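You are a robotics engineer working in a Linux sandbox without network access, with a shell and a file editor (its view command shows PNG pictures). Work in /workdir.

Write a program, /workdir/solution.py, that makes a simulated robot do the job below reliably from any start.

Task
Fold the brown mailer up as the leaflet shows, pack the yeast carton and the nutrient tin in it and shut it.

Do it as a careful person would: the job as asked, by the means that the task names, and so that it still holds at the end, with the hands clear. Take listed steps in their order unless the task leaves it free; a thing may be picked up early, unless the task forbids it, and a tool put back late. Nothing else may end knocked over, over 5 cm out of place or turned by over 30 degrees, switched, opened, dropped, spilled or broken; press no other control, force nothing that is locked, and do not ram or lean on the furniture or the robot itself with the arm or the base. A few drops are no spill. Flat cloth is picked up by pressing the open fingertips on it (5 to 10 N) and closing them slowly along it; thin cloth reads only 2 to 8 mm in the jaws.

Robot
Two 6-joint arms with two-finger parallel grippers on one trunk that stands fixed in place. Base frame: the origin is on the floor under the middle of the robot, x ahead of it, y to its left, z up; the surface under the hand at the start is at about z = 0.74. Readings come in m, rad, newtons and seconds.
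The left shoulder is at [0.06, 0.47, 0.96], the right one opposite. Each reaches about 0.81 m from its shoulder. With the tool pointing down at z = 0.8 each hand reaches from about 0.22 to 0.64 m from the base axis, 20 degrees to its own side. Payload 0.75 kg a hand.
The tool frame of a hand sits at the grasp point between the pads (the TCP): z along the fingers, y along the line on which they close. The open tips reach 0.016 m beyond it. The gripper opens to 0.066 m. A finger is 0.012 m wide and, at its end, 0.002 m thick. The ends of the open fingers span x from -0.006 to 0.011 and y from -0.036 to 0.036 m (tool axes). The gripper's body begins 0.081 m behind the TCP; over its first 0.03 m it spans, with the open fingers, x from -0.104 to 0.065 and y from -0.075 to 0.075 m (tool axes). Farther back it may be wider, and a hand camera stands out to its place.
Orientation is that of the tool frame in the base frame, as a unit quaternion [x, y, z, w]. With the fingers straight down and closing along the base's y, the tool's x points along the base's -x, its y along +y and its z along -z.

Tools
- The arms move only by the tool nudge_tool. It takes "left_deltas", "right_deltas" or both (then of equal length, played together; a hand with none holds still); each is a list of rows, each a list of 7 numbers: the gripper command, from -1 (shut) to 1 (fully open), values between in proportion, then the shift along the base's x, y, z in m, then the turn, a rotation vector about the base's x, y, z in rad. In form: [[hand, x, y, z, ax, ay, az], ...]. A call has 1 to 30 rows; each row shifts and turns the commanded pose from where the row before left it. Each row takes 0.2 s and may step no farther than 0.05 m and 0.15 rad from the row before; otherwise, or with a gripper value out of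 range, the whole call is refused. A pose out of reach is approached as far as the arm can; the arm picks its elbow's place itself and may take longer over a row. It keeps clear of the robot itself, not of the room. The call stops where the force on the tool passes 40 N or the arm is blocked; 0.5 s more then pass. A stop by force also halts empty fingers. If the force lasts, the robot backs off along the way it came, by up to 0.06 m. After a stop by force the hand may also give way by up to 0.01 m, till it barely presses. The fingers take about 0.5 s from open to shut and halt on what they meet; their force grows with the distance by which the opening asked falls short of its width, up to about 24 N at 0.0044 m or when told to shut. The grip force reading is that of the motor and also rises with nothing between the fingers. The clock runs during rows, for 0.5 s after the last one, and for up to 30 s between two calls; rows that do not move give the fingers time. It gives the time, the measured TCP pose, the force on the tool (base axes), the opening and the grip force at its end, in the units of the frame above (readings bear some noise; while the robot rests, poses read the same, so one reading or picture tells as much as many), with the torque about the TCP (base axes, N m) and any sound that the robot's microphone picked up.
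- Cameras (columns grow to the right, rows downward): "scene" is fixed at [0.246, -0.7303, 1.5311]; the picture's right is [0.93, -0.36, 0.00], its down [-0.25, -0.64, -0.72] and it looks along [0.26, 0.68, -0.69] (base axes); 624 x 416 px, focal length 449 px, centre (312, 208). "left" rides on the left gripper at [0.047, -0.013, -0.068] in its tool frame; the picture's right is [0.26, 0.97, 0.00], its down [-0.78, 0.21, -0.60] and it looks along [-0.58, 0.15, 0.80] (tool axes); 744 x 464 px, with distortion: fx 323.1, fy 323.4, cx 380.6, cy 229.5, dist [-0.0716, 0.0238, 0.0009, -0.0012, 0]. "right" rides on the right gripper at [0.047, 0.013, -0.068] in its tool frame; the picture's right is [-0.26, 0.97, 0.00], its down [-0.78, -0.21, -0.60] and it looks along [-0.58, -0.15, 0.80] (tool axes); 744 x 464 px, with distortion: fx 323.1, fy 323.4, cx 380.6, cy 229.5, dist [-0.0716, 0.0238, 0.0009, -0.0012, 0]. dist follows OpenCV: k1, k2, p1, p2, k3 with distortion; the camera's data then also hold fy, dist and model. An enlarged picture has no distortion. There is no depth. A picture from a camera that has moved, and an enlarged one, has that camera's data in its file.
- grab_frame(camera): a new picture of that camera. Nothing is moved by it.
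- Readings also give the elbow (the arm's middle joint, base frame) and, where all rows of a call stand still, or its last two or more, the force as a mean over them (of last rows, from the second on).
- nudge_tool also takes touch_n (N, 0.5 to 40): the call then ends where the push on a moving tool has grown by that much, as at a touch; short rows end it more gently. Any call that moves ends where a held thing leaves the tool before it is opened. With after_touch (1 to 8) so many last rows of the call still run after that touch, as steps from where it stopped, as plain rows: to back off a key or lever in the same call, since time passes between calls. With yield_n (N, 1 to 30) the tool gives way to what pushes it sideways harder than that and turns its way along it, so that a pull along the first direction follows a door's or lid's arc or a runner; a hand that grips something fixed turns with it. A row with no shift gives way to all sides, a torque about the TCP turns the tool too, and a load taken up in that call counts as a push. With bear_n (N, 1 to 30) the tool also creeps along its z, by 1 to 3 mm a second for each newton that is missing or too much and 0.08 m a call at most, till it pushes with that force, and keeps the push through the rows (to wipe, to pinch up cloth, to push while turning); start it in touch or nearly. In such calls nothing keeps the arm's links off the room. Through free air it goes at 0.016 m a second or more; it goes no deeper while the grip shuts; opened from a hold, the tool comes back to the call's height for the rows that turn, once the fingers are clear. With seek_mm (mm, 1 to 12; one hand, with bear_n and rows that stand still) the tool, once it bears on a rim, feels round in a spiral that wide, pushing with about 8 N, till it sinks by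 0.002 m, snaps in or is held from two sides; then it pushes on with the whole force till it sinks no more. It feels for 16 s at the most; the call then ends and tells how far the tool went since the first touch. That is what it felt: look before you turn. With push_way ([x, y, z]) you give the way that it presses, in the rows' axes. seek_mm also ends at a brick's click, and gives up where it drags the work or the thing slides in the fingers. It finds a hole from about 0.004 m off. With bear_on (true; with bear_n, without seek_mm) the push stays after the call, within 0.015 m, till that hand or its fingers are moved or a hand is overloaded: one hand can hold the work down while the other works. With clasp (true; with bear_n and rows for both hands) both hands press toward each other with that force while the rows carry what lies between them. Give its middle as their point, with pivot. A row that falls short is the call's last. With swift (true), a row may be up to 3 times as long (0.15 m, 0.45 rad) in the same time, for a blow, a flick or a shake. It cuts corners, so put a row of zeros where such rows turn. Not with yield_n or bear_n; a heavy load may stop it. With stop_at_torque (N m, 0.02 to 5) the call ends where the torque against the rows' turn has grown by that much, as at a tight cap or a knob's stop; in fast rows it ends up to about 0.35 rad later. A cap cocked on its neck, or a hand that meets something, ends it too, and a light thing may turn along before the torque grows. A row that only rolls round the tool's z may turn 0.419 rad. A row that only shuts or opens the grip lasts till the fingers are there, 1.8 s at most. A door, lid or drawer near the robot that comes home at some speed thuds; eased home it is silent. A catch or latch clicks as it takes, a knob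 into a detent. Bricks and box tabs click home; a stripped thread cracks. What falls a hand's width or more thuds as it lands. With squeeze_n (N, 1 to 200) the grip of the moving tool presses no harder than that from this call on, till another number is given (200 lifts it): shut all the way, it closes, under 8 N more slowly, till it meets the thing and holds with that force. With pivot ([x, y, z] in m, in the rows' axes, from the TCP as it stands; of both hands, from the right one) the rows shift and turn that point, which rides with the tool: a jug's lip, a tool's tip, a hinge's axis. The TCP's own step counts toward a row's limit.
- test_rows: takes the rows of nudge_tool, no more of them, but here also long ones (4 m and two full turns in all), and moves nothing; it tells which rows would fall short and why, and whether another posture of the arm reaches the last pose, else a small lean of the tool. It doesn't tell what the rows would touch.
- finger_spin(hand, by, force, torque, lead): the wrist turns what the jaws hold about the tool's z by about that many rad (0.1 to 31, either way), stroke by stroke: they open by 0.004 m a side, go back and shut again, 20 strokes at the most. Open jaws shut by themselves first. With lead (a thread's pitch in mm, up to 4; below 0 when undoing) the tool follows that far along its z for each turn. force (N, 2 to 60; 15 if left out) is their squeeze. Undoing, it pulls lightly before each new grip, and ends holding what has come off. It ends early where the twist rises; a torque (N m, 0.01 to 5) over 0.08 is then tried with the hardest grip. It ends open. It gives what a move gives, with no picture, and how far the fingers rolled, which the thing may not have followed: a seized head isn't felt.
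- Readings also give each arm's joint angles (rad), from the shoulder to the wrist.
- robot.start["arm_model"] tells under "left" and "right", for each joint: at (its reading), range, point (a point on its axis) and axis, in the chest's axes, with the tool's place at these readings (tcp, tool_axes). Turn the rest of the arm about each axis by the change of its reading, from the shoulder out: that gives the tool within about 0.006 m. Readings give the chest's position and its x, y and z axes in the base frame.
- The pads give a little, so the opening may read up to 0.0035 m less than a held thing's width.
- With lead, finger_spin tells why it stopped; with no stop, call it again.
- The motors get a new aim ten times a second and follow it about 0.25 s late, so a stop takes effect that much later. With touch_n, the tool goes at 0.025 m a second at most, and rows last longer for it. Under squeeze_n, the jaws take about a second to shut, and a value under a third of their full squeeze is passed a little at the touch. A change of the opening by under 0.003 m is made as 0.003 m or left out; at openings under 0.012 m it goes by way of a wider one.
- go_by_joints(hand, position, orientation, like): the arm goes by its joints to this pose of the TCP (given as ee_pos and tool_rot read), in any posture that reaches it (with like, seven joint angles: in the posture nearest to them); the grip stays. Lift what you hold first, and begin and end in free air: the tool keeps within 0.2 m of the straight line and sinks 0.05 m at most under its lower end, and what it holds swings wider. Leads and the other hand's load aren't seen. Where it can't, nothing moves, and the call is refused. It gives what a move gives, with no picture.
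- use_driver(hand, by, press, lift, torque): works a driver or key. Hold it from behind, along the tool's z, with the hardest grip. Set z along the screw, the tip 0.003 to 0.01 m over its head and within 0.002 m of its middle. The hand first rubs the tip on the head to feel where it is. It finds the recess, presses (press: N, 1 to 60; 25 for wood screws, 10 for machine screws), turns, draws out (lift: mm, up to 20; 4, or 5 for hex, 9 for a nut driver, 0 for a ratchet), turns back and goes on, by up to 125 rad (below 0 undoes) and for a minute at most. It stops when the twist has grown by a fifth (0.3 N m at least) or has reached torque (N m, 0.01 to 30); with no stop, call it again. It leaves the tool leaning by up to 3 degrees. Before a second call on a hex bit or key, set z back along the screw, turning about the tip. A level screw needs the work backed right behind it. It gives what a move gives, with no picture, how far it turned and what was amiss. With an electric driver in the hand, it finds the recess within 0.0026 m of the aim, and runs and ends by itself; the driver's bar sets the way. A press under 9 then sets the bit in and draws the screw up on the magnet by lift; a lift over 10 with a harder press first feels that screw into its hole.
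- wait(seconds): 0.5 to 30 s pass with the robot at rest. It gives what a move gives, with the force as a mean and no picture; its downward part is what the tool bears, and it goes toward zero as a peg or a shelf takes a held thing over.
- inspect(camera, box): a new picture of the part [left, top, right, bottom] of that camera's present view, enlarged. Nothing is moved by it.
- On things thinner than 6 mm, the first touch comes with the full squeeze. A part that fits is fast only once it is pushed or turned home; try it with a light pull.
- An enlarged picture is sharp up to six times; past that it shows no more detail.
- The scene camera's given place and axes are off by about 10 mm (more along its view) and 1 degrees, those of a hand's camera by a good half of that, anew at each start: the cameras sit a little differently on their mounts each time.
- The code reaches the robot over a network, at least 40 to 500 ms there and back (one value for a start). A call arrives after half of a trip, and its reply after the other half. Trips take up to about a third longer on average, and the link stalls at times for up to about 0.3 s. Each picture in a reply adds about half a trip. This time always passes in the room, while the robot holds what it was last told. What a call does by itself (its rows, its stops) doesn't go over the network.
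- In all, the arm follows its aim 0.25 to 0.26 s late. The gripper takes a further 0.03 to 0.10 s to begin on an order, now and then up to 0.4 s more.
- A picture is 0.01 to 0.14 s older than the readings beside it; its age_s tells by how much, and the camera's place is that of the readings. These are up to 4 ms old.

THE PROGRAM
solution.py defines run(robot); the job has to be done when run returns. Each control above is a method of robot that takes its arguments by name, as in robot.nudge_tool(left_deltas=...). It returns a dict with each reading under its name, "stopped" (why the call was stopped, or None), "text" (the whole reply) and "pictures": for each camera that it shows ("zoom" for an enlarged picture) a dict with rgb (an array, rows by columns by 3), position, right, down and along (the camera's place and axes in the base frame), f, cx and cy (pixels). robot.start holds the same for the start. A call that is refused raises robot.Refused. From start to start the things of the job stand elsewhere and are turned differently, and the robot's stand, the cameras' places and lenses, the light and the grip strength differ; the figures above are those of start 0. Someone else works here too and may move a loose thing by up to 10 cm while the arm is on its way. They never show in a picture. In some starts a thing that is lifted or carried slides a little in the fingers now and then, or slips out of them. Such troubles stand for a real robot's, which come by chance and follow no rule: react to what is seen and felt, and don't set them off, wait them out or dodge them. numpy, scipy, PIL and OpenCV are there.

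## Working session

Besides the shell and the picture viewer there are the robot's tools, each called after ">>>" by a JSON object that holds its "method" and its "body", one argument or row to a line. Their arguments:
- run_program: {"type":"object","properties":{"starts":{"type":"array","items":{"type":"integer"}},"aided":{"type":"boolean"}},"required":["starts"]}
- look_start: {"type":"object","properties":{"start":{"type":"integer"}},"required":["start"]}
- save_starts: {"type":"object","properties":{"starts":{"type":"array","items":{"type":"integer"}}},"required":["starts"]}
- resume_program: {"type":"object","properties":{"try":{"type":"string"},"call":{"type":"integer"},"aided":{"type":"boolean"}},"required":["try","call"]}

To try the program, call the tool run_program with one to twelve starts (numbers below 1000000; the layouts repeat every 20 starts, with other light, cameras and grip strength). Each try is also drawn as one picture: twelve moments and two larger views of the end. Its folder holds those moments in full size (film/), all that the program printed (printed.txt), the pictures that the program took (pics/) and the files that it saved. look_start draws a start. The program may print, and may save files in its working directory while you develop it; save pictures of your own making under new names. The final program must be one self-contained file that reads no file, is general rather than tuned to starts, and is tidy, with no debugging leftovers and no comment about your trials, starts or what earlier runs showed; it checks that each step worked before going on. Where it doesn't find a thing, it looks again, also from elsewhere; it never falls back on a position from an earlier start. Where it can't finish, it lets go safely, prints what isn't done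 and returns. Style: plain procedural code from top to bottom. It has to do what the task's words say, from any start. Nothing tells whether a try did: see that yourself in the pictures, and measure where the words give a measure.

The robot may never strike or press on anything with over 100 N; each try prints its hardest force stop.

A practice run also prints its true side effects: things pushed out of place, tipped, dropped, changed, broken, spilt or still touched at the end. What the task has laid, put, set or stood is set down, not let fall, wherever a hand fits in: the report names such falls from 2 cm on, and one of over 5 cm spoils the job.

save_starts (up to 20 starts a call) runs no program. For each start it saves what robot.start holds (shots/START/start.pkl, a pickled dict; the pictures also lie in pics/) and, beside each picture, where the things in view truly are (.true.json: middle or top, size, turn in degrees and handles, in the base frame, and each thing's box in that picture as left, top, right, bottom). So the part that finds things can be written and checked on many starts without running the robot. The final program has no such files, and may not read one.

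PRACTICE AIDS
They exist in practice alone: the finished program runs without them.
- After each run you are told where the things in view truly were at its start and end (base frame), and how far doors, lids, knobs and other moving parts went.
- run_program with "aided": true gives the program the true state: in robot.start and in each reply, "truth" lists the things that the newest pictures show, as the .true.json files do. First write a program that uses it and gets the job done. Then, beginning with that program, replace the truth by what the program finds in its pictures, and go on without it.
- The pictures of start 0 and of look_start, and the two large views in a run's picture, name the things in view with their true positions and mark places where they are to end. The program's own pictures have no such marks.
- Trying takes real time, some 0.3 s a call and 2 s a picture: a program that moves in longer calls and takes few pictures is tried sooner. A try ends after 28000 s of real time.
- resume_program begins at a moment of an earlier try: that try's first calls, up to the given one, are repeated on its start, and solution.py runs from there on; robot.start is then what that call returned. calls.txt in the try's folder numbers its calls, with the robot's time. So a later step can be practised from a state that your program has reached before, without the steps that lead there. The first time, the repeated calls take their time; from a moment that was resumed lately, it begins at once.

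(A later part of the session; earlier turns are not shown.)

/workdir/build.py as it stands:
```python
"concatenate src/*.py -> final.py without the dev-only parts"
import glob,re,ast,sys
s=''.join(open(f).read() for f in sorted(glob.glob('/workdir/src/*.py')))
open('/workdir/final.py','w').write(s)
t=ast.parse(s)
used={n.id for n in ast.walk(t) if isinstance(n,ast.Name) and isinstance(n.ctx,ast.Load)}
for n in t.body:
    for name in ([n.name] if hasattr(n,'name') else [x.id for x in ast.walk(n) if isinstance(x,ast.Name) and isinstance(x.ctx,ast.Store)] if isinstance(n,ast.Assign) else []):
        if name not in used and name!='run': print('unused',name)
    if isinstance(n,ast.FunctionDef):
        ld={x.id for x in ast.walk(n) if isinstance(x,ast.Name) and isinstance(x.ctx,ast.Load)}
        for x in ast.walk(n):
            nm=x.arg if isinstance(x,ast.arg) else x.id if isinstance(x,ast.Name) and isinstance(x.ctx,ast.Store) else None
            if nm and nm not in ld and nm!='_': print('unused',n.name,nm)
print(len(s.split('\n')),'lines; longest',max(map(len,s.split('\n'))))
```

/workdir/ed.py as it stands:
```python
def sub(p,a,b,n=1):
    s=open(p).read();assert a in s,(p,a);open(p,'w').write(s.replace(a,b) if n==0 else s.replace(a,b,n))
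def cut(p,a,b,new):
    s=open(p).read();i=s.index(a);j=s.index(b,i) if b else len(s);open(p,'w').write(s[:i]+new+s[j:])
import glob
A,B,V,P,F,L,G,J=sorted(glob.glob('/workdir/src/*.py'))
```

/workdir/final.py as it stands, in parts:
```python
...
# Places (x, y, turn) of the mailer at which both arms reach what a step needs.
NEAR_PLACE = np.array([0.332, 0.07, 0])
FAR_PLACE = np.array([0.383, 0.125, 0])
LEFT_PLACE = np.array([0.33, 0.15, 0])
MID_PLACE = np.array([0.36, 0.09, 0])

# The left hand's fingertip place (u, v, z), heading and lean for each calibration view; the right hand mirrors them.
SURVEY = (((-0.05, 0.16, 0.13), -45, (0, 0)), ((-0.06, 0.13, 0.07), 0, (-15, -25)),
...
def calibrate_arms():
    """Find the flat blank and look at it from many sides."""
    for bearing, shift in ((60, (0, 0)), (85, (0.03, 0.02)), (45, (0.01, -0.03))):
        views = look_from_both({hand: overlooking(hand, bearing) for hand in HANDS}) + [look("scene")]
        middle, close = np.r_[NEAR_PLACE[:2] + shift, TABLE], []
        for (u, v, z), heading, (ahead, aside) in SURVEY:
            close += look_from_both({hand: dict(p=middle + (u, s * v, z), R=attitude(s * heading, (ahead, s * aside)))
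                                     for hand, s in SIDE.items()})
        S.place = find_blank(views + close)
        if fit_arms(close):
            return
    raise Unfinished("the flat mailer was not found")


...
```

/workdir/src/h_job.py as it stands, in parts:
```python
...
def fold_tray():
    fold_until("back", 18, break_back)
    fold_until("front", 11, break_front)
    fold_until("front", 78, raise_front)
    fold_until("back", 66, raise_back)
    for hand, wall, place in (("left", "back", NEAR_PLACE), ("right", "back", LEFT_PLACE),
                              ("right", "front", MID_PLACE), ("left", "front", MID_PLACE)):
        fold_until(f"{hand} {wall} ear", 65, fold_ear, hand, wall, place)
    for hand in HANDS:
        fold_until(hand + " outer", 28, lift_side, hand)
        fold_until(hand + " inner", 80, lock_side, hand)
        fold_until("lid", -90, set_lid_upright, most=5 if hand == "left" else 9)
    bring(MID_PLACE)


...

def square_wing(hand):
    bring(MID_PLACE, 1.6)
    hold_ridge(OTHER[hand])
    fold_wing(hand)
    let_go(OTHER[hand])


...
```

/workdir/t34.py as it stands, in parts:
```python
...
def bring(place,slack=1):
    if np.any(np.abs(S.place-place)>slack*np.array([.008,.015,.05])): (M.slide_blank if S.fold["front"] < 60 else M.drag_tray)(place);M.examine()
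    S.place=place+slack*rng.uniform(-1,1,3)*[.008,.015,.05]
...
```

```bash
cd /workdir && cat src/a_motion.py src/e_fold.py
```

```text
"""Fold the mailer as its leaflet shows, pack the carton and the tin, and shut the lid.

A model of the mailer's panels is fitted to the hand cameras' pictures. On the flat blank this calibrates
the arms; after each step it tells where the mailer is and how far each crease rests folded, and a step
that fell short is done again. Card springs back, so each crease is folded well past where it is to rest.

Lengths are in metres, folds and leans in degrees. The mailer's frame has its origin on the table
under the middle of the base, u toward the lid, v to the left and z up.
"""
import re
from contextlib import suppress
from copy import copy
from types import SimpleNamespace

import cv2
import numpy as np
from scipy.optimize import least_squares
from scipy.spatial.transform import Rotation

HANDS = ("left", "right")
SIDE = {"left": 1, "right": -1}
OTHER = {"left": "right", "right": "left"}
TABLE = 0.74
UP = np.array([0.0, 0.0, 1.0])

# What the program knows: the robot, its last reply, the arms, the mailer's place and folds, the goods' places,
# the sounds heard, each camera's tint of grey and the hand that is at work.
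S = SimpleNamespace(robot=None, reply=None, arm={}, place=None, fold={}, goods={}, heard="", neutral={}, busy=None)


class Unfinished(Exception):
    """A step could not be brought about."""


def turn(vector):
    return Rotation.from_rotvec(vector).as_matrix()


def turn_between(old, new):
    return Rotation.from_matrix(new @ old.T).as_rotvec()


def sin(degrees):
    return np.sin(np.radians(degrees))


def cos(degrees):
    return np.cos(np.radians(degrees))


# ---------------------------------------------------------------- arms

JOINTS = [0, 1, 3, 4, 5, 6]
TIP = np.array([0.0, 0.0, 0.016])  # from the TCP to the middle between the fingertips
OPEN = 0.066
STIFFNESS = np.array([115, 160, 280, 70, 70, 20])  # N m per rad of lag behind the aim
STICTION = np.array([3, 16, 6, 3, 5, 3]) * 1e-3  # lag that a turning joint keeps
DEAD_BAND = np.array([1.2, 1.2, 1.5, 3, 2.5, 6]) * 1e-3
SAG = np.array([0, -18, -5, 0, 0, 0]) * 1e-3  # lag under the arm's own weight
SAG_DOUBT = np.array([4, 16, 12, 8, 8, 6]) * 1e-3
NO_LOAD = np.zeros(6)


def set_up_arm(hand):
    model = S.reply["arm_model"][hand]
    chest = np.array(S.reply["chest position"]).round(2)
    axes = np.array(model["axis"])[JOINTS]
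    S.arm[hand] = SimpleNamespace(
        zero=np.array(model["at"])[JOINTS], limits=np.array(model["range"])[JOINTS],
        points=np.array(model["point"])[JOINTS] + chest, axes=axes / np.linalg.norm(axes, axis=1)[:, None],
        tcp=model["tcp"] + chest, tool=Rotation.from_matrix(np.transpose(model["tool_axes"])).as_matrix(),
        offset=np.zeros(6), mount=np.zeros(6), sag=SAG, gap=OPEN)
    restart_aim(hand)


def forward(arm, q):
    """Fingertip middle, tool axes and Jacobian at the joint angles q."""
    R, t, points, axes = np.eye(3), np.zeros(3), [], []
    for point, axis, step in zip(arm.points, arm.axes, turn(arm.axes * (q - arm.zero)[:, None])):
        points.append(R @ point + t)
        axes.append(R @ axis)
        t, R = t + R @ (point - step @ point), R @ step
    p = R @ (arm.tcp + arm.tool @ TIP) + t
    return p, R @ arm.tool, np.vstack([np.cross(axes, p - np.array(points)).T, np.transpose(axes)])


def inverse(arm, p, R, q):
    for _ in range(40):
        at, axes, J = forward(arm, q)
        miss = np.r_[p - at, turn_between(axes, R)]
        if np.abs(miss).max() < 1e-5:
            return q
        step = np.linalg.solve(J.T @ J + 1e-6 * np.eye(6), J.T @ miss)
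        q = q + step * min(1, 0.3 / np.abs(step).max())
    raise Unfinished("a pose lies out of the arm's reach")


def read_pose(hand):
    R = Rotation.from_quat(S.reply[hand + "_tool_rot"]).as_matrix()
    return S.reply[hand + "_ee_pos"] + R @ TIP, R


def motors(hand):
    return inverse(S.arm[hand], *read_pose(hand), np.array(S.reply[hand + "_joint angles"])[JOINTS])


def true_pose(hand):
    return forward(S.arm[hand], motors(hand) + S.arm[hand].offset)[:2]


def restart_aim(hand, row=NO_LOAD):
    """Take the arm as it stands for what it was told, less what it ran on along the row in which it was stopped."""
    arm, q = S.arm[hand], motors(hand)
    p, R, J = forward(arm, q + arm.offset)
    lag = np.clip(-1.25 * np.linalg.lstsq(J, row, rcond=0.02)[0], arm.sag - STICTION, arm.sag + STICTION)
    arm.told, arm.q, arm.stuck, arm.way = forward(arm, q + lag)[:2], q, q, np.zeros(6)
    arm.goal, arm.adrift = dict(p=p, R=R, gap=arm.gap, load=NO_LOAD), True


def posture(arm, p, R):
    """The joint angles for a pose, with the wrist bent the usual way."""
    q = inverse(arm, p, R, np.array([np.arctan2(*(p - arm.points[0])[1::-1]) * arm.axes[0, 2], 0.3, 1.4, 0, 1, 0]))
    if q[4] < 0:
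        q[3:] = q[3] + np.pi, -q[4], q[5] + np.pi
    return (q + np.pi) % (2 * np.pi) - np.pi


def take_post(hand, pose):
    """Go by the joints to a pose in free air. From then on the arm's commanded pose is known exactly."""
    p, R = pose["p"], pose["R"]
    S.reply = S.robot.go_by_joints(
        hand=hand, position=(p - R @ TIP).tolist(), orientation=Rotation.from_matrix(R).as_quat().tolist(),
        like=np.insert(posture(S.arm[hand], p, R), 2, 0).tolist())
    restart_aim(hand)
    S.arm[hand].told, S.arm[hand].adrift = (p, R), False


def attitude(heading, lean=(0, 0)):
    """Tool pointing down, its camera looking toward heading, then leant so that the fingers point
    by lean = (along x, along y) degrees away from the vertical."""
    return turn(np.radians([lean[1], -lean[0], 0])) @ turn(UP * np.radians(heading)) @ np.diag([-1.0, 1.0, -1.0])


def heading_and_lean(hand, R):
    """The reverse of attitude, with the heading inside the range of this hand's wrist."""
    level = np.hypot(*R[:2, 2]) + 1e-12
    lean = np.degrees(np.arctan2(level, -R[2, 2])) * R[:2, 2] / level
    x, y, _ = R[:, 0] @ attitude(0, lean)
    least = -180 - 51 * SIDE[hand]
    return np.r_[(np.degrees(np.arctan2(-y, x)) - least) % 360 + least, lean]


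def route(hand, *stops, step=0.04):
    """Waypoints through the stops. A stop names what changes of p, R, gap and load, and may set its own step."""
    points, last = [], S.arm[hand].goal
    for stop in stops:
        goal = {**last, **stop}
        pace = goal.pop("step", step)
        old, new = heading_and_lean(hand, last["R"]), heading_and_lean(hand, goal["R"])
        count = int(max(np.linalg.norm(goal["p"] - last["p"]) / pace, np.linalg.norm(new - old) / min(7.5, 460 * pace),
                        np.linalg.norm(goal["load"] - last["load"]) / 3) + 0.999) or 1
        for share in np.arange(1, count + 1) / count:
            point = {key: last[key] + (goal[key] - last[key]) * share for key in ("p", "gap", "load")}
            heading, *lean = old + (new - old) * share
            points.append(dict(point, R=attitude(heading, lean)))
        last = goal
    return points


def joint_path(arm, points):
    path = [arm.q]
    for point in points:
        path.append(inverse(arm, point["p"], point["R"], path[-1] + arm.offset) - arm.offset)
    return path[1:]


def rows_for(arm, points, path):
    """Rows that aim past each waypoint by what the soft joints lag under friction, weight and load."""
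    rows, arm.turned = [], np.zeros(6, bool)
    for point, q in zip(points, path):
        ahead = q - arm.stuck
        turning = (np.abs(ahead) > DEAD_BAND) | (ahead * arm.way > 1e-4)
        arm.way, arm.stuck = np.where(turning, np.sign(ahead), arm.way), np.where(turning, q, arm.stuck)
        arm.turned |= turning
        torque = forward(arm, q)[2].T @ point["load"]
        p, R, _ = forward(arm, arm.stuck + arm.sag + STICTION * arm.way + torque / STIFFNESS)
        shift, swing = p - R @ TIP - arm.told[0] + arm.told[1] @ TIP, turn_between(arm.told[1], R)
        count = int(max(np.linalg.norm(shift) / 0.049, np.linalg.norm(swing) / 0.149)) + 1
        grip = np.clip(2 * point["gap"] / OPEN - 1, -1, 1)
        rows += [np.r_[grip, shift / count, swing / count].tolist()] * count
        arm.told, arm.q, arm.goal, arm.gap = (p, R), q, point, point["gap"]
    return rows


def follow(routes, rest=0, least_gap=-1, **options):
    """Play the hands' routes together and rest for so many rows. A stop resets the aims of both arms. If it was
    only for something that slid in the jaws, and these have not closed to under least_gap, both go on."""
    S.busy = next(iter(routes))
    paths = {hand: joint_path(S.arm[hand], points) for hand, points in routes.items()}
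    rows = {hand: rows_for(S.arm[hand], points, paths[hand]) for hand, points in routes.items()}
    count = max(map(len, rows.values())) + rest
    for own in rows.values():
        own += [[own[-1][0]] + [0.0] * 6] * (count - len(own))
    for first in range(0, count, 30):
        deltas = {hand + "_deltas": own[first:first + 30] for hand, own in rows.items()}
        S.reply = S.robot.nudge_tool(**deltas, **options)
        S.heard += S.reply["text"]
        if S.reply["stopped"] or "out of reach" in S.reply["text"]:
            slid = re.search(r"row (\d+).*left the tool", S.reply["stopped"] or "")
            done = first + int(slid[1]) - 1 if slid else count - 1
            remains = {hand: points[min(done, len(points) - 1):] for hand, points in routes.items()}
            if S.reply["stopped"]:
                remains.setdefault(OTHER[S.busy], [S.arm[OTHER[S.busy]].goal])
            for hand in remains:
                restart_aim(hand, rows[hand][done][1:] if hand in rows else NO_LOAD)
            if not slid:
                raise Unfinished("a hand was stopped on its way")
            if S.reply[S.busy + "_finger_gap"] < least_gap:
                raise Unfinished("the load slipped out of the hand")
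            return follow(remains, rest, least_gap)


def move(hand, *stops, step=0.04, rest=0, **options):
    return follow({hand: route(hand, *stops, step=step)}, rest, **options)


def settle(*hands, within=0.001):
    """In free air, learn the arms' sag from where they rest, and correct until they are at their goals."""
    for _ in range(4):
        off = []
        for hand in hands:
            arm, q = S.arm[hand], motors(hand)
            arm.sag = np.clip(arm.sag + 0.7 * arm.turned * (arm.stuck - q), SAG - SAG_DOUBT, SAG + SAG_DOUBT)
            arm.stuck, arm.turned = q, np.zeros(6, bool)
            if np.linalg.norm(true_pose(hand)[0] - arm.goal["p"]) > within:
                off.append(hand)
        if not off:
            return
        follow({hand: [S.arm[hand].goal] for hand in off}, rest=1)


def arrive(hand, *stops, within=0.001):
    move(hand, *stops, rest=2)
    settle(hand, within=within)


def backed(pose, by, **more):
    """The pose drawn back along its fingers."""
    return dict(pose, p=pose["p"] - by * pose["R"][:, 2], **more)


def lifted(pose, by, **more):
    return dict(pose, p=pose["p"] + by * UP, **more)


def pushing(force, arm=(0, 0, 0)):
    """The load of a force put out at the end of arm, counted from between the fingertips."""
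    return np.r_[force, np.cross(arm, force)]


def pressing(force):
    return pushing(-force * UP)


def bear_down(hand, force):
    """Press with this force, or with less where the joints' friction brings the reading near the force stop."""
    move(hand, dict(load=pressing(5)))
    room = 31 - np.linalg.norm(S.reply[hand + "_force"])
    move(hand, dict(load=pressing(np.clip(5 + room, 7, force))))


# ---------------------------------------------------------------- ways to fold

def finger_skin():
    """Points on the shut fingers, measured from their tip."""
    ring = np.array([(a, b) for a in np.linspace(-1, 1, 7) for b in np.linspace(-1, 1, 5) if max(abs(a), abs(b)) == 1])
    return np.vstack([np.c_[ring * (0.006 + 0.33 * back, 0.0025 + 0.31 * back), np.full(len(ring), -back)]
                      for back in np.arange(0, 0.066, 0.001)])


SKIN = finger_skin()


def panel_pose(name, folds):
    rotations, shifts = panel_poses(S.place, {**S.fold, **folds})
    return rotations[NAMES.index(name)], shifts[NAMES.index(name)]


def between(keys, step):
    """Rows of numbers between the key rows, at most step apart in their first column."""
    keys = np.array(keys, float)
    rows = [np.linspace(a, b, int(abs(b[0] - a[0]) / step) + 2)[1:] for a, b in zip(keys, keys[1:])]
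    return np.vstack([keys[:1]] + rows)


def sprung(top):
    """The fold at which a crease rests after it has been held at top."""
    return 0.62 * (top - 5.5)


def hold(hand, u, v, heading, lean=(0, 0), gap=OPEN, force=15):
    """Press the mailer on the table with the tips of the open fingers."""
    down = dict(p=spot(u, v, BOARD + 0.006 * sin(np.hypot(*lean))), R=grip_pose(heading, lean), gap=gap)
    move(hand, backed(down, 0.09), rest=2)
    check_unmoved(hand)
    arrive(hand, lifted(down, 0.01, step=0.02), within=0.002)
    move(hand, dict(down, step=0.004))
    bear_down(hand, force)


def work(hand, *stops, rest=0, **options):
    """Move one hand while the other, which holds the mailer down, braces against its push."""
    points, held, braces = route(hand, *stops), S.arm[OTHER[hand]].goal, []
    for point in points:
        push = point["load"] + pushing(point["load"][:3], point["p"] - held["p"]) * (0, 0, 0, 1, 1, 1)
        braces.append(dict(held, load=np.where((1, 1, 0, 0, 0, 1), -0.7 * push, held["load"])))
    return follow({hand: points, OTHER[hand]: braces}, rest, **options)


def let_go(hand):
    goal = S.arm[hand].goal
    move(hand, dict(load=NO_LOAD), dict(p=goal["p"] - 0.07 * goal["R"][:, 2], step=0.02))


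def lever(hand):
    """Break the front wall's crease: one finger presses inside it, the other takes the cut edge, and the hand tips.
    The arm adds to the bite, so that the inner finger does not slide into the crease."""
    edge = np.array([-0.1217, 0.072, 0])

    def posed(angle, weight, bite=0, lifting=0, gap=None):
        R, t = panel_pose("front", {"front": angle})
        pad = spot(*edge + (OPEN - 0.002, 0, BOARD)) + 0.002 * sin(angle) * UP
        span = R @ (edge - 0.0012 * UP) + t - pad
        half = span / np.linalg.norm(span) * (gap or np.linalg.norm(span)) / 2
        load = pushing(box_axes() @ (bite, 0, -weight), -half) + pushing(lifting * R[:, 2], half)
        lean = -np.degrees(np.arcsin(span[2] / np.linalg.norm(span)))
        return dict(p=pad + half, R=grip_pose(-90, (lean, 0)), gap=gap or 0.045, load=load)

    flat = posed(0, 0, gap=OPEN)
    arrive(hand, lifted(flat, 0.07), lifted(flat, 0.03, step=0.02), within=0.003)
    glance(hand, {})
    flat = posed(0, 0, gap=OPEN)
    arrive(hand, lifted(flat, 0.007, step=0.01))
    move(hand, dict(flat, step=0.003), posed(0, 14, gap=OPEN))
    move(hand, posed(0, 14, 5), rest=7, squeeze_n=8)
    angles = np.r_[1.5, 3, 6, 10:46:5]
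    move(hand, *[posed(angle, 14, 5, np.interp(angle, (0, 10, 30), (1, 4, 2))) for angle in angles], rest=2)
    end = posed(45, 0, gap=OPEN)
    free = lifted(end, 0.1, R=flat["R"], step=0.03)
< truncated lines 350-394 >
...  R, t = panel_pose(panel, {crease: angle})
        tilt = np.interp(angle, (40, 90), (8, 0))
        aslant = np.interp(angle, (50, 150), sway)
        tool = grip_pose(heading, (tilt * way + aslant * np.cross(UP, way))[:2])
        inward = box_axes() @ (way * cos(tilt) + UP * sin(tilt))
        under = np.interp(angle, (45, 90), (first, last)) * (-tool[:, 2] if angle + tilt < 90 else -R @ way)
        toe = R @ np.r_[edge, -BOARD / 2] + t - under - clear * box_axes() @ way + 0.005 * abs(sin(aslant)) * UP
        return dict(p=toe + inward * OPEN / 2, R=tool, gap=OPEN, load=pushing(box_axes() @ force, -inward * OPEN / 2))

    def biting(angle):
        inward = np.interp(angle, (15, 45), (1, 0.7))
        upward = np.interp(angle, (0, 10, 40, 90, 150), (0, 0.5, 0.3, 0, -0.8))
        return posed(angle, bite * (inward * way + upward * UP))

    beside = posed(start, 0 * UP, 0.005 + 0.3 * first)
    arrive(hand, backed(beside, 0.07), backed(beside, 0.008, step=0.02), within=0.002)
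    work(hand, dict(beside, step=0.003), dict(posed(start, 0 * UP, 0.002), step=0.003))
    for low, high in ((max(start, 0), 100), (100, end)):
        work(hand, *map(biting, np.linspace(low, high, 16)[1:]), rest=2)
    move(hand, {}, rest=20)
    back = [posed(angle, 0 * UP, 0.004) for angle in np.linspace(end, 0.5 * end, 6)]
    work(hand, *back, dict(p=back[-1]["p"] + 0.08 * UP, step=0.02))
    S.fold[crease] = sprung(end - 10)


def pinching(panel, folds, at, toward, facing):
    """The pose with a panel between the pads; the tips' place and the fingers' way are given on the flat blank."""
    R, t = panel_pose(panel, folds)
    y, z = facing * UP, np.array([cos(toward), sin(toward), 0])
    return dict(p=R @ np.r_[at, 0] + t, R=R @ np.c_[np.cross(y, z), y, z])


def pinch(hand, panel, at, toward, facing, loose, as_if=None, gap=0.03):
    """Take a standing panel between the pads, the hand turned as if the folds were as given."""
    R = pinching(panel, as_if or {}, at, toward, facing)["R"]
    before = backed(dict(pinching(panel, {}, at, toward, facing), R=R), 0.045, gap=gap)
    arrive(hand, lifted(before, min(0.06, TABLE + 0.265 - before["p"][2])), before, within=0.003)
    glance(hand, loose)
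    arrive(hand, dict(pinching(panel, {}, at, toward, facing), R=R, step=0.01), within=0.0015)
    move(hand, dict(gap=0), rest=4)


def unpinch(hand, back=0.025):
    move(hand, dict(load=NO_LOAD), dict(gap=0.024), rest=3)
    free = backed(S.arm[hand].goal, back)
    move(hand, dict(free, step=0.015), dict(p=free["p"] + 0.06 * UP))


def twist(hand, panel, at, toward, facing, top):
    """Pinch a flap, turn it about its crease, hold it there to set, and ease it back to where it rests."""
    def posed(angle):
        return pinching(panel, {panel: angle}, at, toward, facing)

    pinch(hand, panel, at, toward, facing, {PANELS[panel].parent: 3, panel: 5})
    move(hand, *map(posed, np.linspace(S.fold[panel], top, 24)), rest=18)
    move(hand, *map(posed, np.linspace(top, sprung(top), 9)))
    unpinch(hand)
    S.fold[panel] = sprung(top - 7)


def hold_front(hand):
    """Hold the tray down by its front wall, which is set upright by it."""
    grip = (-0.097, SIDE[hand] * 0.04), -SIDE[hand] * 28, -SIDE[hand]
    pinch(hand, "front", *grip, {"front": 4}, {"front": 92})
    move(hand, dict(pinching("front", {"front": 90}, *grip), step=0.004), dict(load=pressing(12)))


def drag_tray(place):
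    """Take the mailer by its standing front wall and slide it over the table."""
    grip = (-0.1, 0.022), -9, -1
    pinch("left", "front", *grip, {"front": 4}, {"front": 90})
    S.place = place
    move("left", dict(pinching("front", {"front": 90}, *grip), step=0.008), rest=3)
    settle("left", within=0.002)
    unpinch("left")


def slide_blank(place):
    """Press the flat blank with both hands, well away from its creases, and slide it toward the place.
    It trails the fingers, so they go a little farther."""
    start = S.place
    place = start + (place - start) / max(1, np.linalg.norm(place[:2] - start[:2]) / 0.1)
    choices = ((-0.02, 0.122), (0.03, 0.122), (0.088, 0.115))
    holds = {hand: min([(u, s * v, BOARD) for u, v in choices], key=lambda at: max(0.28 - spot(*at)[0], 0))
             for hand, s in SIDE.items()}
    follow({hand: route(hand, dict(p=spot(*holds[hand]) + 0.07 * UP, R=attitude(0, (0, -s * 8)), gap=0))
            for hand, s in SIDE.items()}, rest=2)
    check_unmoved("left")
    follow({hand: route(hand, dict(p=spot(*holds[hand]) + 0.015 * UP)) for hand in HANDS}, rest=2)
    settle(*HANDS, within=0.003)
    stops = {hand: [dict(p=spot(*holds[hand]), step=0.004), dict(load=pressing(10))] for hand in HANDS}
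    count = int(max(np.linalg.norm(place[:2] - start[:2]) / 0.006, abs(place[2] - start[2]) / 0.04)) + 1
    for share in np.linspace(0, 1.08, count + 1)[1:]:
        S.place = start + (place - start) * share
        for hand in HANDS:
            way = spot(*holds[hand]) - stops[hand][0]["p"]
            drag = pushing(6 * way / (np.linalg.norm(way) + 0.003))
            stops[hand].append(dict(p=spot(*holds[hand]), load=pressing(10) + drag))
    follow({hand: route(hand, *stops[hand]) for hand in HANDS}, rest=2)
    follow({hand: route(hand, dict(load=NO_LOAD), dict(p=spot(*holds[hand]) + 0.07 * UP, step=0.015))
            for hand in HANDS})
    S.place = place


def bring(place, slack=1):
    """Slide the mailer until it is seen near the place."""
    for ease in (1, 1, 1, 1.3, 1.3, 1.6, 2, 2):
        if np.all(np.abs(S.place - place) < max(slack, ease) * np.array([0.008, 0.015, 0.05])):
            return
        attempt(slide_blank if S.fold["front"] < 60 else drag_tray, place)
        examine()
    raise Unfinished("the mailer would not slide into reach")


BACK_GRIP = ("right back ear", (0.094, -0.131), 149, -1)


def set_back(angle):
    """Turn the back wall, which the right hand holds by its ear."""
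    ear, *grip = BACK_GRIP
    move("right", *[dict(pinching(ear, {"back": wall, ear: fold}, *grip), step=0.004, load=pressing(4))
                    for wall, fold in np.linspace((S.fold["back"], S.fold[ear]), (angle, 75), 5)], rest=1)
    S.fold.update({"back": angle, ear: 75})


def against(panel, folds, at, R):
    """Where the tip of the shut fingers is when they touch the panel's outer face, with the tip over the point at."""
    axes, t = panel_pose(panel, folds)
    skin = SKIN @ R.T @ axes + np.r_[at, 0]
    over = panel_at(skin) == NAMES.index(panel)
    return axes @ np.r_[at, -skin[over, 2].max(initial=0) - BOARD / 2] + t, axes[:, 2]


def push(hand, panel, at, R, top, force):
    """Fold a flap further with the shut fingers, hold it there to set, and ease it back."""
    def posed(angle, clear=0.0):
        p, inward = against(panel, {panel: angle}, at, R)
        return dict(p=p - clear * inward, R=R, gap=0, load=pushing(force * inward * (clear == 0)))

    beside = backed(posed(S.fold[panel], 0.009), 0.04)
    arrive(hand, dict(beside, p=beside["p"] + 0.06 * UP), beside, within=0.003)
    glance(hand, {PANELS[panel].parent: 3, panel: 8})
    arrive(hand, dict(posed(S.fold[panel], 0.009), step=0.02), within=0.002)
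    work(hand, *map(posed, np.linspace(S.fold[panel], top, 18)), rest=18)
    back = [posed(angle, 0.006) for angle in np.linspace(top, 0.55 * top, 8)]
    free = backed(back[-1], 0.04, step=0.02)
    work(hand, *back, free, dict(p=free["p"] + box_axes() @ (-0.035, 0, 0.06)))
    S.fold[panel] = sprung(0.94 * top)


def side_pose(hand, v, z, lean, gap):
    """The pose with the pad of the finger on the hand's own side ending at (v, z), the hand leant to that side."""
    s = SIDE[hand]
    middle = spot(-0.032, s * (v - cos(lean) * gap / 2), z + sin(lean) * gap / 2)
    pitch = np.radians(-10 if hand == "right" else 0)
    return dict(p=middle, R=grip_pose(0, (0, -s * lean)) @ turn((0, pitch, 0)), gap=gap)


def side_folds(hand, wall, slope, bow):
    """A side's folds, from the outer wall's angle, the inner wall's slope and the fold of its own crease."""
    return {hand + " outer": wall, hand + " top": slope - wall - bow, hand + " inner": bow}


def tab_edge(hand, folds):
    """Where the lower edge of the inner wall's tabs is, as (v, z) on the hand's own side."""
    R, t = panel_pose(hand + " inner", folds)
    return ((R @ (0, SIDE[hand] * 0.2218, -BOARD / 2) + t - spot(0, 0)) @ box_axes() * (0, SIDE[hand], 1))[1:]


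def at_tab(hand, folds, lean, under, gap, clear=0.0, force=(0, 0)):
    """The pose with the outer finger's pad on the tab's edge, its tip past it by under, pushing (inward, up)."""
    toe = tab_edge(hand, folds) - under * np.array([sin(lean), cos(lean)]) + (clear, 0)
    return dict(side_pose(hand, *toe, lean, gap), load=pushing(box_axes() @ (0, -SIDE[hand] * force[0], force[1])))


def pry_side(hand):
    """Bite on the tab of the flat inner wall and lift it by friction, so that it rests off the table."""
    beside = at_tab(hand, {}, 12, 0, OPEN, 0.004)
    arrive(hand, backed(beside, 0.09), backed(beside, 0.04), within=0.003)
    glance(hand, {})
    beside = at_tab(hand, {}, 12, 0, OPEN, 0.004)
    arrive(hand, backed(beside, 0.007, step=0.015), within=0.0015)
    move(hand, dict(beside, step=0.003), at_tab(hand, {}, 12, 0, OPEN, 0.004, (0, -4)), rest=1, squeeze_n=4)
    work(hand, dict(at_tab(hand, {}, 12, 0, OPEN, 0.004, (4, 0)), gap=0.034), rest=8)
    keys = between([(0, 0, 0, 12, 0.058), (34, 4, 15, 14, 0.056), (49, 4, 16, 20, 0.045), (66, 4, 14, 32, 0.04)], 2)
    for part in np.array_split(keys, 2):
        poses = [at_tab(hand, side_folds(hand, wall, slope, bow), lean, 0, gap, force=(3, 1))
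                 for slope, wall, bow, lean, gap in part]
        work(hand, *[dict(pose, gap=0.034, step=0.005) for pose in poses], rest=1)
    move(hand, {}, rest=10)
    move(hand, dict(gap=OPEN), squeeze_n=200)
    move(hand, dict(backed(at_tab(hand, side_folds(hand, 0, 35, 5), 20, 0, OPEN, 0.006), 0.03), step=0.01))
    S.fold.update(side_folds(hand, 3, 13, 0))


def raise_side(hand):
    """Sweep the inner wall up, pinch it, and draw the outer wall upright by it."""
    outer, top, inner = (f"{hand} {name}" for name in ("outer", "top", "inner"))
    arrive(hand, backed(at_tab(hand, {}, 15, 0, OPEN, 0.006), 0.04), within=0.003)
    glance(hand, {top: 12})
    if tab_edge(hand, {})[1] < 0.003:
        raise Unfinished("the side fell back flat")
    wall, bow, slope = S.fold[outer], S.fold[inner], S.fold[outer] + S.fold[top] + S.fold[inner]

    def posed(slope, lean, under, gap, wall=wall, **more):
        return at_tab(hand, side_folds(hand, wall, slope, bow), lean, under, gap, **more)

    def gripping(wall, slope, pull=0):
        return dict(posed(slope, 90 - slope, 0.026, BOARD, wall, force=(pull * sin(wall), pull * cos(wall))), gap=0)

    under = np.clip(tab_edge(hand, {})[1] - 0.002, 0, 0.016)
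    beside = posed(slope, 15, under, OPEN, clear=0.006)
    arrive(hand, backed(beside, under + 0.008, step=0.015), within=0.002)
    move(hand, dict(beside, step=0.004))
    keys = [(slope, 15, under, OPEN), (max(slope, 48) + 1, 20, 0.018, 0.045), (max(slope, 68) + 2, 20, 0.026, 0.016)]
    work(hand, *[posed(*key, force=(1.5, 0.5)) for key in between(keys, 3)], rest=1)
    move(hand, gripping(wall, 70), rest=4)
    if S.reply[hand + "_finger_gap"] < 0.0008:
        raise Unfinished("the inner wall was missed")
    work(hand, *[gripping(angle, 70 + angle * 0.18, 1.5) for angle in np.linspace(wall, 80, 18)], rest=8)
    move(hand, *[gripping(*key) for key in np.linspace((80, 84), (44, 70), 6)])
    move(hand, dict(gap=0.03), rest=3)
    move(hand, backed(S.arm[hand].goal, 0.045, step=0.015))
    S.fold.update(side_folds(hand, 35, 58, 10))


def leading(hand, v, z, lean, gap):
    """The pose over a side wall with the tip of the finger inside the tray at (v, z)."""
    s = SIDE[hand]
    middle = spot(-0.018, s * (v + cos(lean) * gap / 2), z - sin(lean) * gap / 2)
    heading = s * (2.5 * max(lean - 18, 0) - 180)
    return dict(p=middle, R=grip_pose(heading, (0, -s * lean)) @ turn((0, np.radians(10), 0)), gap=gap)


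def lead_through(hand, *keys):
    work(hand, *[dict(leading(hand, *key), step=0.006) for key in keys])


def swing_side(hand):
    """Push the side upright with one finger and tip the inner wall over the ears."""
    def behind(wall):
        return *tab_edge(hand, {hand + " outer": wall}) + (-0.003, -0.018), 3, OPEN

    wall, top, bow = (S.fold[f"{hand} {name}"] for name in ("outer", "top", "inner"))
    if wall + top + bow < 100:
        first = leading(hand, *np.add(behind(wall), (0.02, 0, 0, 0)))
        keys = [behind(angle) for angle in np.linspace(wall, 65, 3)]
        keys += [(0.072, 0.103, 13, OPEN), (0.053, 0.087, 16, OPEN)]
    else:  # the inner wall already hangs inward: straddle the ridge instead
        first = leading(hand, 0.102, 0.090, 24, 0.052)
        keys = [(0.099, 0.063, 24, 0.052), (0.075, 0.070, 24, 0.052), (0.052, 0.070, 18, 0.054)]
    arrive(hand, lifted(first, 0.06, R=grip_pose(-SIDE[hand] * 90)), lifted(first, 0.06), first, within=0.003)
    lead_through(hand, *keys)


def lower_side(hand):
    """Lead the inner wall down into the tray, while the other finger goes down outside the outer wall."""
    S.fold.update(side_folds(hand, 50, 160, 64))
    lead_through(hand, (0.044, 0.070, 18, OPEN), (0.040, 0.053, 15, 0.058), (0.045, 0.032, 8, 0.051),
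                 (0.056, 0.020, 3, 0.042), (0.066, 0.014, 0, 0.033))
    settle(hand, within=0.003)


def seat_side(hand):
    """Close the jaws until the tabs stand over their slots, stroke the inner wall down until they click,
    and press the ridge home."""
    def jaws(z, gap, force=0):
        load = pushing(box_axes() @ (0, -2 * SIDE[hand], -force))
        return dict(leading(hand, 0.0898, z, 0, 0), gap=gap, load=load, step=0.002)

    S.heard = ""
    for gap, squeeze in ((0.0095, 10), (0.0085, 8), (0.0102, 13)):
        move(hand, jaws(0.0175, gap), rest=4)
        move(hand, jaws(0.013, gap), rest=3)
        move(hand, dict(gap=0), rest=6, squeeze_n=squeeze)
        move(hand, jaws(0.009, 0, 12), {}, {}, jaws(0.011, 0))
        if "click" in S.heard:
            break
        move(hand, dict(gap=0.018), {}, jaws(0.017, 0.018), rest=3, squeeze_n=200)
    move(hand, dict(gap=0.04, load=NO_LOAD), rest=2, squeeze_n=200)
    ridge = leading(hand, 0.0868, 0.064, 0, 0)
    move(hand, dict(leading(hand, 0.069, 0.085, 0, 0.04), step=0.015), dict(gap=0), rest=2)
    arrive(hand, lifted(ridge, 0.008), within=0.002)
    with suppress(Unfinished):
        move(hand, dict(ridge, step=0.004), dict(load=pressing(19)), rest=3)
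    if S.heard.count("click") >= 2:
        S.fold.update(side_folds(hand, 90, 270, 87))
        S.fold.update({"front": 89, "back": 88, hand + " front ear": 90, hand + " back ear": 90})
    away = spot(-0.04, SIDE[hand] * 0.17, 0.15)
    move(hand, dict(load=NO_LOAD), lifted(ridge, 0.04), dict(p=away), dict(R=grip_pose(-SIDE[hand] * 90)))
```

```bash
cd /workdir && cat src/f_lid.py src/g_goods.py
```

```text
# ---------------------------------------------------------------- the lid

def straighten_lid(hand):
    """Bend the lid back with the shut fingers, so that its wing no longer hangs over the side."""
    R = grip_pose(-SIDE[hand] * 90, (30, 0))

    def posed(angle, clear=0.004):
        axes, t = panel_pose("lid", {"lid": angle})
        return dict(p=axes @ (0.225, SIDE[hand] * 0.055, clear) + t, R=R, gap=0)

    before = posed(S.fold["lid"], 0.025)
    arrive(hand, backed(before, 0.08), before, within=0.003)
    work(hand, *map(posed, np.linspace(S.fold["lid"], -0.6 * S.fold["lid"] - 6, 14)), rest=15)
    work(hand, dict(before, step=0.01), backed(before, 0.08))
    S.fold["lid"] = 2


def fold_wing(hand):
    """Pinch a wing and turn it square to the lid, then push it on with the outer finger, so that it rests square."""
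    s, wing, top = SIDE[hand], hand + " wing", 160
    grip = (0.193, s * 0.118), 180 + s * 25, -s
    pinch(hand, wing, *grip, {"lid": 4}, gap=0.045)
    lid = S.fold["lid"]
    move(hand, *[pinching(wing, {wing: angle, "lid": slant}, *grip)
                 for angle, slant in np.linspace((S.fold[wing], lid), (92, max(lid, 9)), 16)])
    R = S.arm[hand].goal["R"]

    def pushed(angle, gap=0.04):
        folds = {wing: angle, "lid": lid + 12 * min(0, cos(angle))}
        axes, t = panel_pose(wing, folds)
        inward = box_axes() @ (0.006 * min(0, cos(angle)), -s * gap / 2, 0)
        return dict(p=axes @ np.r_[grip[0], -BOARD / 2] + t + inward, R=R, gap=gap)

    move(hand, dict(gap=0.012), pushed(92))
    work(hand, *map(pushed, np.linspace(92, top, 12)), rest=18)
    work(hand, *map(pushed, np.linspace(top, 75, 9)))
    free = backed(S.arm[hand].goal, 0.05, step=0.02)
    move(hand, free, dict(p=free["p"] + box_axes() @ (-0.03, s * 0.06, 0.03)))
    S.fold.update({wing: sprung(top), "lid": lid})


def crease_tuck(hand):
    """Pinch the tuck flap and turn it square to the lid."""
    grip = (0.2544, SIDE[hand] * 0.02), 180, -SIDE[hand]
    pinch(hand, "tuck", *grip, {"lid": 4})
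    lid = S.fold["lid"]
    work(hand, *[dict(pinching("tuck", {"tuck": angle, "lid": lid - 0.03 * angle}, *grip), load=pressing(2))
                 for angle in np.linspace(0, 88, 20)], rest=15)
    work(hand, *[pinching("tuck", {"tuck": angle}, *grip) for angle in np.linspace(88, 42, 8)])
    unpinch(hand, 0.05)
    S.fold.update(tuck=42, lid=lid)


def hold_ridge(hand):
    """Press the tray on the table from outside: one fingertip on top of a side wall, the other against its face."""
    s = SIDE[hand]
    down = dict(p=spot(-0.025, s * 0.091, 0.0575), R=grip_pose(0, (0, -s * 60)), gap=0.012)
    beside = down["p"] + box_axes() @ (0, s * 0.012, 0.005)
    move(hand, backed(dict(down, p=beside), 0.07), rest=2)
    check_unmoved(hand)
    arrive(hand, dict(p=beside, step=0.02))
    move(hand, dict(p=down["p"] + 0.005 * UP, step=0.004), dict(down, step=0.003), dict(load=pressing(4)), rest=1)
    if np.linalg.norm(true_pose(hand)[0] - down["p"]) > 0.006:
        raise Unfinished("the hand did not settle on the side wall")
    bear_down(hand, 15)


def straddling(hand, lid, tuck, lean, force):
    """The pose with one fingertip on the tuck flap, pushing toward the lid's crease, and the other at the lid."""
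    folds = {"lid": lid, "tuck": tuck}
    (axes, t), (lid_axes, lid_t) = panel_pose("tuck", folds), panel_pose("lid", folds)
    R, across = grip_pose(-SIDE[hand] * 90, (lean, 0)), box_axes() @ (cos(lean), 0, sin(lean))
    front = axes @ (np.interp(lid, (30, 66), (0.2814, 0.2774)), SIDE[hand] * 0.02, -BOARD / 2) + t
    strut = lid_axes @ (0.1228, SIDE[hand] * 0.02, 0) + lid_t - front
    inward = lid_axes[:, 2]
    gap = ((lid_t - front) @ inward - BOARD / 2) / (across @ inward) + np.interp(lid, (10, 24), (0.012, 0.001))
    on_tuck = pushing(force * strut / np.linalg.norm(strut), -across * gap / 2)
    behind = pushing(np.interp(lid, (20, 30), (0, 1.5)) * inward, across * gap / 2)
    return dict(p=front + across * gap / 2, R=R, gap=gap, load=on_tuck + behind)


def on_lid(hand, lid, force, lean=12, gap=OPEN):
    """The pose with the rear fingertip pressing on the lid."""
    axes, t = panel_pose("lid", {"lid": lid})
    p = axes @ (0.205, SIDE[hand] * 0.02, -BOARD / 2) + t - box_axes() @ (cos(lean), 0, sin(lean)) * gap / 2
    return dict(p=p, R=grip_pose(-SIDE[hand] * 90, (lean, 0)), gap=gap, load=pressing(force))


def lead_lid(hand):
    """One fingertip folds the tuck flap and leads it inside the front wall, the other pushes the lid down after it.
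    Once the flap's edge is well below the wall's top, the first finger climbs out over the wall."""
    lid, tuck = S.fold["lid"], S.fold["tuck"]
    # Row number, the lid's and the tuck flap's folds, the hand's lean and its force.
    keys = np.array([(0, lid, tuck - 6, 10, 0), (3, lid, tuck + 10, 8, 3), (12, lid + 2, max(80, tuck + 15), 4, 4),
                     (20, 22, 100, 0, 4), (30, 44, 110, 6, 3), (35, 54, 114, 14, 3), (39, 62, 115, 19, 3),
                     (43, 69, 113, 22, 3), (46, 74, 110, 22, 3)])
    keys = np.maximum(keys, (0, lid, 0, np.interp(lid, (30, 44, 62), (0, 6, 19)), 0))
    first = straddling(hand, *keys[0, 1:])
    arrive(hand, backed(first, 0.045), backed(first, 0.004), within=0.0015)
    trail = np.zeros(3)
    for leg in (keys[:5], keys[4:6], keys[5:7], keys[6:8], keys[7:]):
        poses = [straddling(hand, *key[1:]) for key in between(leg, 1)[1:]]
        work(hand, *[dict(pose, p=pose["p"] + trail) for pose in poses], rest=1)
        trail = np.clip(trail + 0.7 * (poses[-1]["p"] - true_pose(hand)[0]), -0.01, 0.01)
    climbing = lifted(on_lid(hand, 76, 3, 5, 0.056), trail[2], step=0.005)
    sinking = [on_lid(hand, angle, 3) for angle in np.linspace(80, 91, 5)]
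    work(hand, climbing, *sinking, on_lid(hand, 91, 6), rest=3)


def press_lid(hand):
    """Press the lid home, and again harder if the fingertip's height tells that it is not down yet."""
    for force in (7, 13):
        move(hand, dict(on_lid(hand, 92, force), step=0.005), rest=12)
        if true_pose(hand)[0][2] < S.arm[hand].goal["p"][2]:
            break
    let_go(hand)
    S.fold.update({"lid": 90, "tuck": 90, "left wing": 90, "right wing": 90})


# ---------------------------------------------------------------- the goods

# Each one's hand, shape, width between the jaws, berth (u, v) in the tray and a spot on the table clear of the folding.
GOODS = {
    "yeast carton": SimpleNamespace(
        hand="left", shape=box_corners((-0.0425, 0.0425), (-0.025, 0.025), (0, 0.018)),
        width=0.05, berth=(0.004, 0.032), aside=(0.37, 0.455)),
    "nutrient tin": SimpleNamespace(
        hand="right", shape=np.array([(x, y, z) for x, y in arc(0, 0, 0.026, 0, 345, 24) for z in (0, 0.019)]),
        width=0.052, berth=(0.004, -0.031), aside=(0.32, -0.33))}
COMPASS = np.array(arc(0, 0, 1, 0, 345, 24))
PACKING_LEAN = 19  # keeps the hand off the standing lid


def colour_mask(view, name):
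    rgb = cv2.blur(np.float32(view.rgb), (3, 3)) + 6
    r, g, b = np.moveaxis(rgb / np.median((rgb / rgb[..., 1:2])[view.card == 0], 0), -1, 0)
    green, red = (g > 1.22 * r) & (g > 1.15 * b), (r > 1.6 * g) & (g - b < 0.22 * (r - g))
    mask = green if name == "yeast carton" else red
    return cv2.morphologyEx(mask.astype(np.uint8), cv2.MORPH_CLOSE, np.ones((3, 3)))


def patches_in(view, name):
    """The patches of the thing's colour on the table, largest first: their pixels, place and metres per pixel."""
    _, labels, sizes, middles = cv2.connectedComponentsWithStats(colour_mask(view, name))
    patches = []
    for label in 1 + np.argsort(-sizes[1:, cv2.CC_STAT_AREA])[:8]:
        ray = rays_through(view, middles[label])[0]
        depth = (TABLE + 0.012 - view.origin[2]) / ray[2]
        (x, y, _), scale = view.origin + depth * ray, depth / view.K[0, 0]
        if depth > 0 and 0.1 < x < 0.75 and abs(y) < 0.57 and sizes[label, cv2.CC_STAT_AREA] * scale ** 2 > 0.0002:
            patches.append(SimpleNamespace(points=np.argwhere(labels == label)[:, ::-1], at=(x, y), scale=scale))
    return patches


def good_in(view, name):
    """The place (x, y, turn) at which the thing's shape fits a patch of its colour, or None."""
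    def misses(x):
        corners = pixels(view, GOODS[name].shape @ turn(UP * x[2]).T + (x[0], x[1], TABLE))
        return ((corners @ COMPASS.T).max(0) - np.sum(rim * COMPASS, 1))[free] * patch.scale

    for patch in patches_in(view, name):
        rim = patch.points[np.argmax(patch.points @ COMPASS.T, 0)]
        free = pick(view.hidden, rim + 3 * COMPASS, outside=1) == 0
        if free.sum() >= 12:
            fits = [least_squares(misses, np.r_[patch.at, yaw], x_scale=(1, 1, 20), max_nfev=30) for yaw in (0, 1, 2)]
            fit = min(fits, key=lambda each: each.cost)
            if np.mean(fit.fun ** 2) < 0.0025 ** 2:
                return fit.x
    return None


def grasping(x, y, heading, lean):
    return dict(p=np.array([x, y, TABLE + 0.006]), R=turn(UP * np.radians(heading)) @ attitude(0, (-lean, 0)))


def packing(u, v, lean=PACKING_LEAN):
    return grasping(*spot(u, v)[:2], 180 + np.degrees(S.place[2]), lean)


def look_at(hand, x, y, distance):
    """A view of a place on the table; into the folded tray it is taken from straight above."""
    u, v, _ = (np.array([x, y, TABLE]) - spot(0, 0)) @ box_axes()
    if S.fold["left inner"] > 80 and abs(u) < 0.07 and abs(v) < 0.09:
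        above = backed(packing(0.025, np.clip(v, -0.025, 0.025), 27), 0.145, gap=OPEN)
        move(hand, backed(packing(-0.02, SIDE[hand] * 0.12), 0.18, gap=OPEN), above, rest=4)
        view = look(hand)
        move(hand, backed(packing(-0.02, SIDE[hand] * 0.12), 0.18), overlooking(hand))
        return view
    bearing = np.interp(x, (0.36, 0.46), (80, 30))
    move(hand, viewing(hand, np.array([np.clip(x, 0.3, 0.5), y, TABLE]), -SIDE[hand] * bearing, distance), rest=4)
    return look(hand)


def find_good(name):
    """Look where the thing was seen last, then over the mailer and along its side of the table,
    following any glimpse of its colour."""
    hand = GOODS[name].hand
    s = SIDE[hand]
    likely = [S.goods[name][:2]] if name in S.goods else [patch.at for patch in patches_in(look("scene"), name)[:1]]
    for x, y in likely + [(0.4, 0.32 * s), S.place[:2], (0.28, 0.42 * s), (0.5, 0.2 * s), (0.33, 0.08 + 0.2 * s)]:
        for distance in (0.34, 0.38):
            view = look_at(hand, x, y, distance)
            seen, patches = good_in(view, name), patches_in(view, name)
            if seen is not None:
                S.goods[name] = seen
                return
            if not patches:
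                break
            x, y = patches[0].at
    raise Unfinished(f"the {name} was not found")


def leeway(hand, pose):
    """How well a pose keeps off the joints' limits, the arm's full stretch and the robot's stand; 1 is ample."""
    arm = S.arm[hand]
    try:
        q = joint_path(arm, route(hand, backed(pose, 0.09), pose))[-1]
    except Unfinished:
        return -1
    body = np.vstack(hand_hulls(OPEN)[:3]) @ pose["R"].T + pose["p"]
    joints = min(*(q - arm.limits[:, 0]), *(arm.limits[:, 1] - q), q[2] - 0.35, q[4] - 0.15)
    return min(4 * joints, 40 * (body[:, 0].min() - 0.172), 1)


def choose_grasp(name):
    """Heading and lean for taking the thing; the lean for packing and a hand turned from the leaflet come first."""
    hand, (x, y, yaw) = GOODS[name].hand, S.goods[name]
    headings = np.degrees(yaw) + np.array([0, 180]) if name == "yeast carton" else (150, 90, 0)
    ways = [(heading, lean) for lean in (PACKING_LEAN, 0, 30, -20) for heading in headings]
    return max(ways, key=lambda way: leeway(hand, grasping(x, y, *way)))


def take(name):
    """Grip the thing gently, after a last look from just above it. Returns the hand's lean."""
    hand = GOODS[name].hand
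    heading, lean = choose_grasp(name)
    in_view = S.goods[name][:2] - 0.014 * np.array([cos(heading), sin(heading)])
    near = backed(grasping(*in_view, heading, lean), 0.09, gap=OPEN)
    arrive(hand, lifted(near, 0.08), near, within=0.003)
    seen = good_in(look(hand), name)
    if seen is None or np.linalg.norm(seen[:2] - S.goods[name][:2]) > 0.03:
        raise Unfinished(f"the {name} is not where it was")
    if name == "yeast carton":
        heading += (np.degrees(seen[2]) - heading + 90) % 180 - 90
    grasp = grasping(*seen[:2], heading, lean)
    arrive(hand, backed(grasp, 0.025), within=0.0015)
    arrive(hand, dict(grasp, step=0.008), within=0.0015)
    move(hand, dict(gap=0), rest=8, squeeze_n=6)
    return lean


def carry(name, *stops):
    hand = GOODS[name].hand
    for stop in stops:
        if abs(S.reply[hand + "_finger_gap"] - GOODS[name].width) > 0.012:
            raise Unfinished(f"the {name} is not in the hand")
        move(hand, stop, step=0.02, rest=1, least_gap=GOODS[name].width - 0.008)
        S.goods[name][:2] = S.arm[hand].goal["p"][:2]


def put_down(name, pose):
    hand = GOODS[name].hand
    carry(name, lifted(pose, 0.012))
    settle(hand, within=0.002)
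    carry(name, dict(pose, step=0.003), dict(load=pressing(2)))
    move(hand, dict(gap=GOODS[name].width + 0.006, load=NO_LOAD), rest=4)
    move(hand, backed(pose, 0.03, step=0.01), backed(pose, 0.13), squeeze_n=200)


def put_aside(name, lean):
    hand = GOODS[name].hand
    carry(name, lifted(S.arm[hand].goal, 0.012, step=0.004))
    put_down(name, grasping(*GOODS[name].aside, -SIDE[hand] * 90, lean))


def move_aside(name):
    put_aside(name, take(name))


def put_in_tray(name):
    """Carry the thing low to the tray's side, and only there lift it over the wall.
    What can't be taken with the lean for packing is first set down where it can."""
    hand, (u, v), lean = GOODS[name].hand, GOODS[name].berth, take(name)
    if lean != PACKING_LEAN:
        return put_aside(name, lean)
    beside, passing = SIDE[hand] * 0.22, u - np.interp(S.fold[hand + " wing"], (10, 50), (0.012, 0.04))
    carry(name, lifted(S.arm[hand].goal, 0.015, step=0.004), lifted(packing(u, beside), 0.015),
          *[lifted(packing(*at), 0.082) for at in ((u, beside), (passing, beside), (passing, v), (u - 0.008, v))])
    settle(hand, within=0.002)
    put_down(name, lifted(packing(u, v), BOARD))


def lies_in_tray(name):
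    """Whether the thing lies on the tray's floor, clear of where the lid's wings and tuck flap go."""
    x, y, yaw = S.goods[name]
    u, v, _ = ((GOODS[name].shape @ turn(UP * yaw).T + (x, y, TABLE) - spot(0, 0)) @ box_axes()).T
    return u.min() > -0.051 and u.max() < 0.063 and np.abs(v).max() < 0.078
```

```bash
cd /workdir && cat > /tmp/e.py <<'EOF'
from ed import *
sub(P,"NEAR_PLACE = np.array([0.332, 0.07, 0])","NEAR_PLACE = np.array([0.32, 0.07, 0])")
sub(P,"""    for bearing, shift in ((60, (0, 0)), (85, (0.03, 0.02)), (45, (0.01, -0.03))):""","""    for bearing, shift in ((60, (0.012, 0)), (85, (0.04, 0.02)), (45, (0.02, -0.03))):""")
sub(J,"""def square_wing(hand):
    bring(MID_PLACE, 1.6)""","""def square_wing(hand):
    bring(CLOSING_PLACE, 1.5)""")
sub(J,"bring(MID_PLACE, 1.6)","bring(CLOSING_PLACE, 1.5)",0)
sub(J,"""most=5 if hand == "left" else 9)
    bring(MID_PLACE)""","""most=5 if hand == "left" else 9)
    bring(CLOSING_PLACE)""")
sub(P,"MID_PLACE = np.array([0.36, 0.09, 0])\n","MID_PLACE = np.array([0.36, 0.09, 0])\nCLOSING_PLACE = np.array([0.358, 0.078, 0])\n")
EOF
cp -r src src_bak8; python3 - < /tmp/e.py && python3 build.py && (END=1 timeout 500 python3 t34.py 1 60 | tail -30)
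```

```text
1692 lines; longest 120
```

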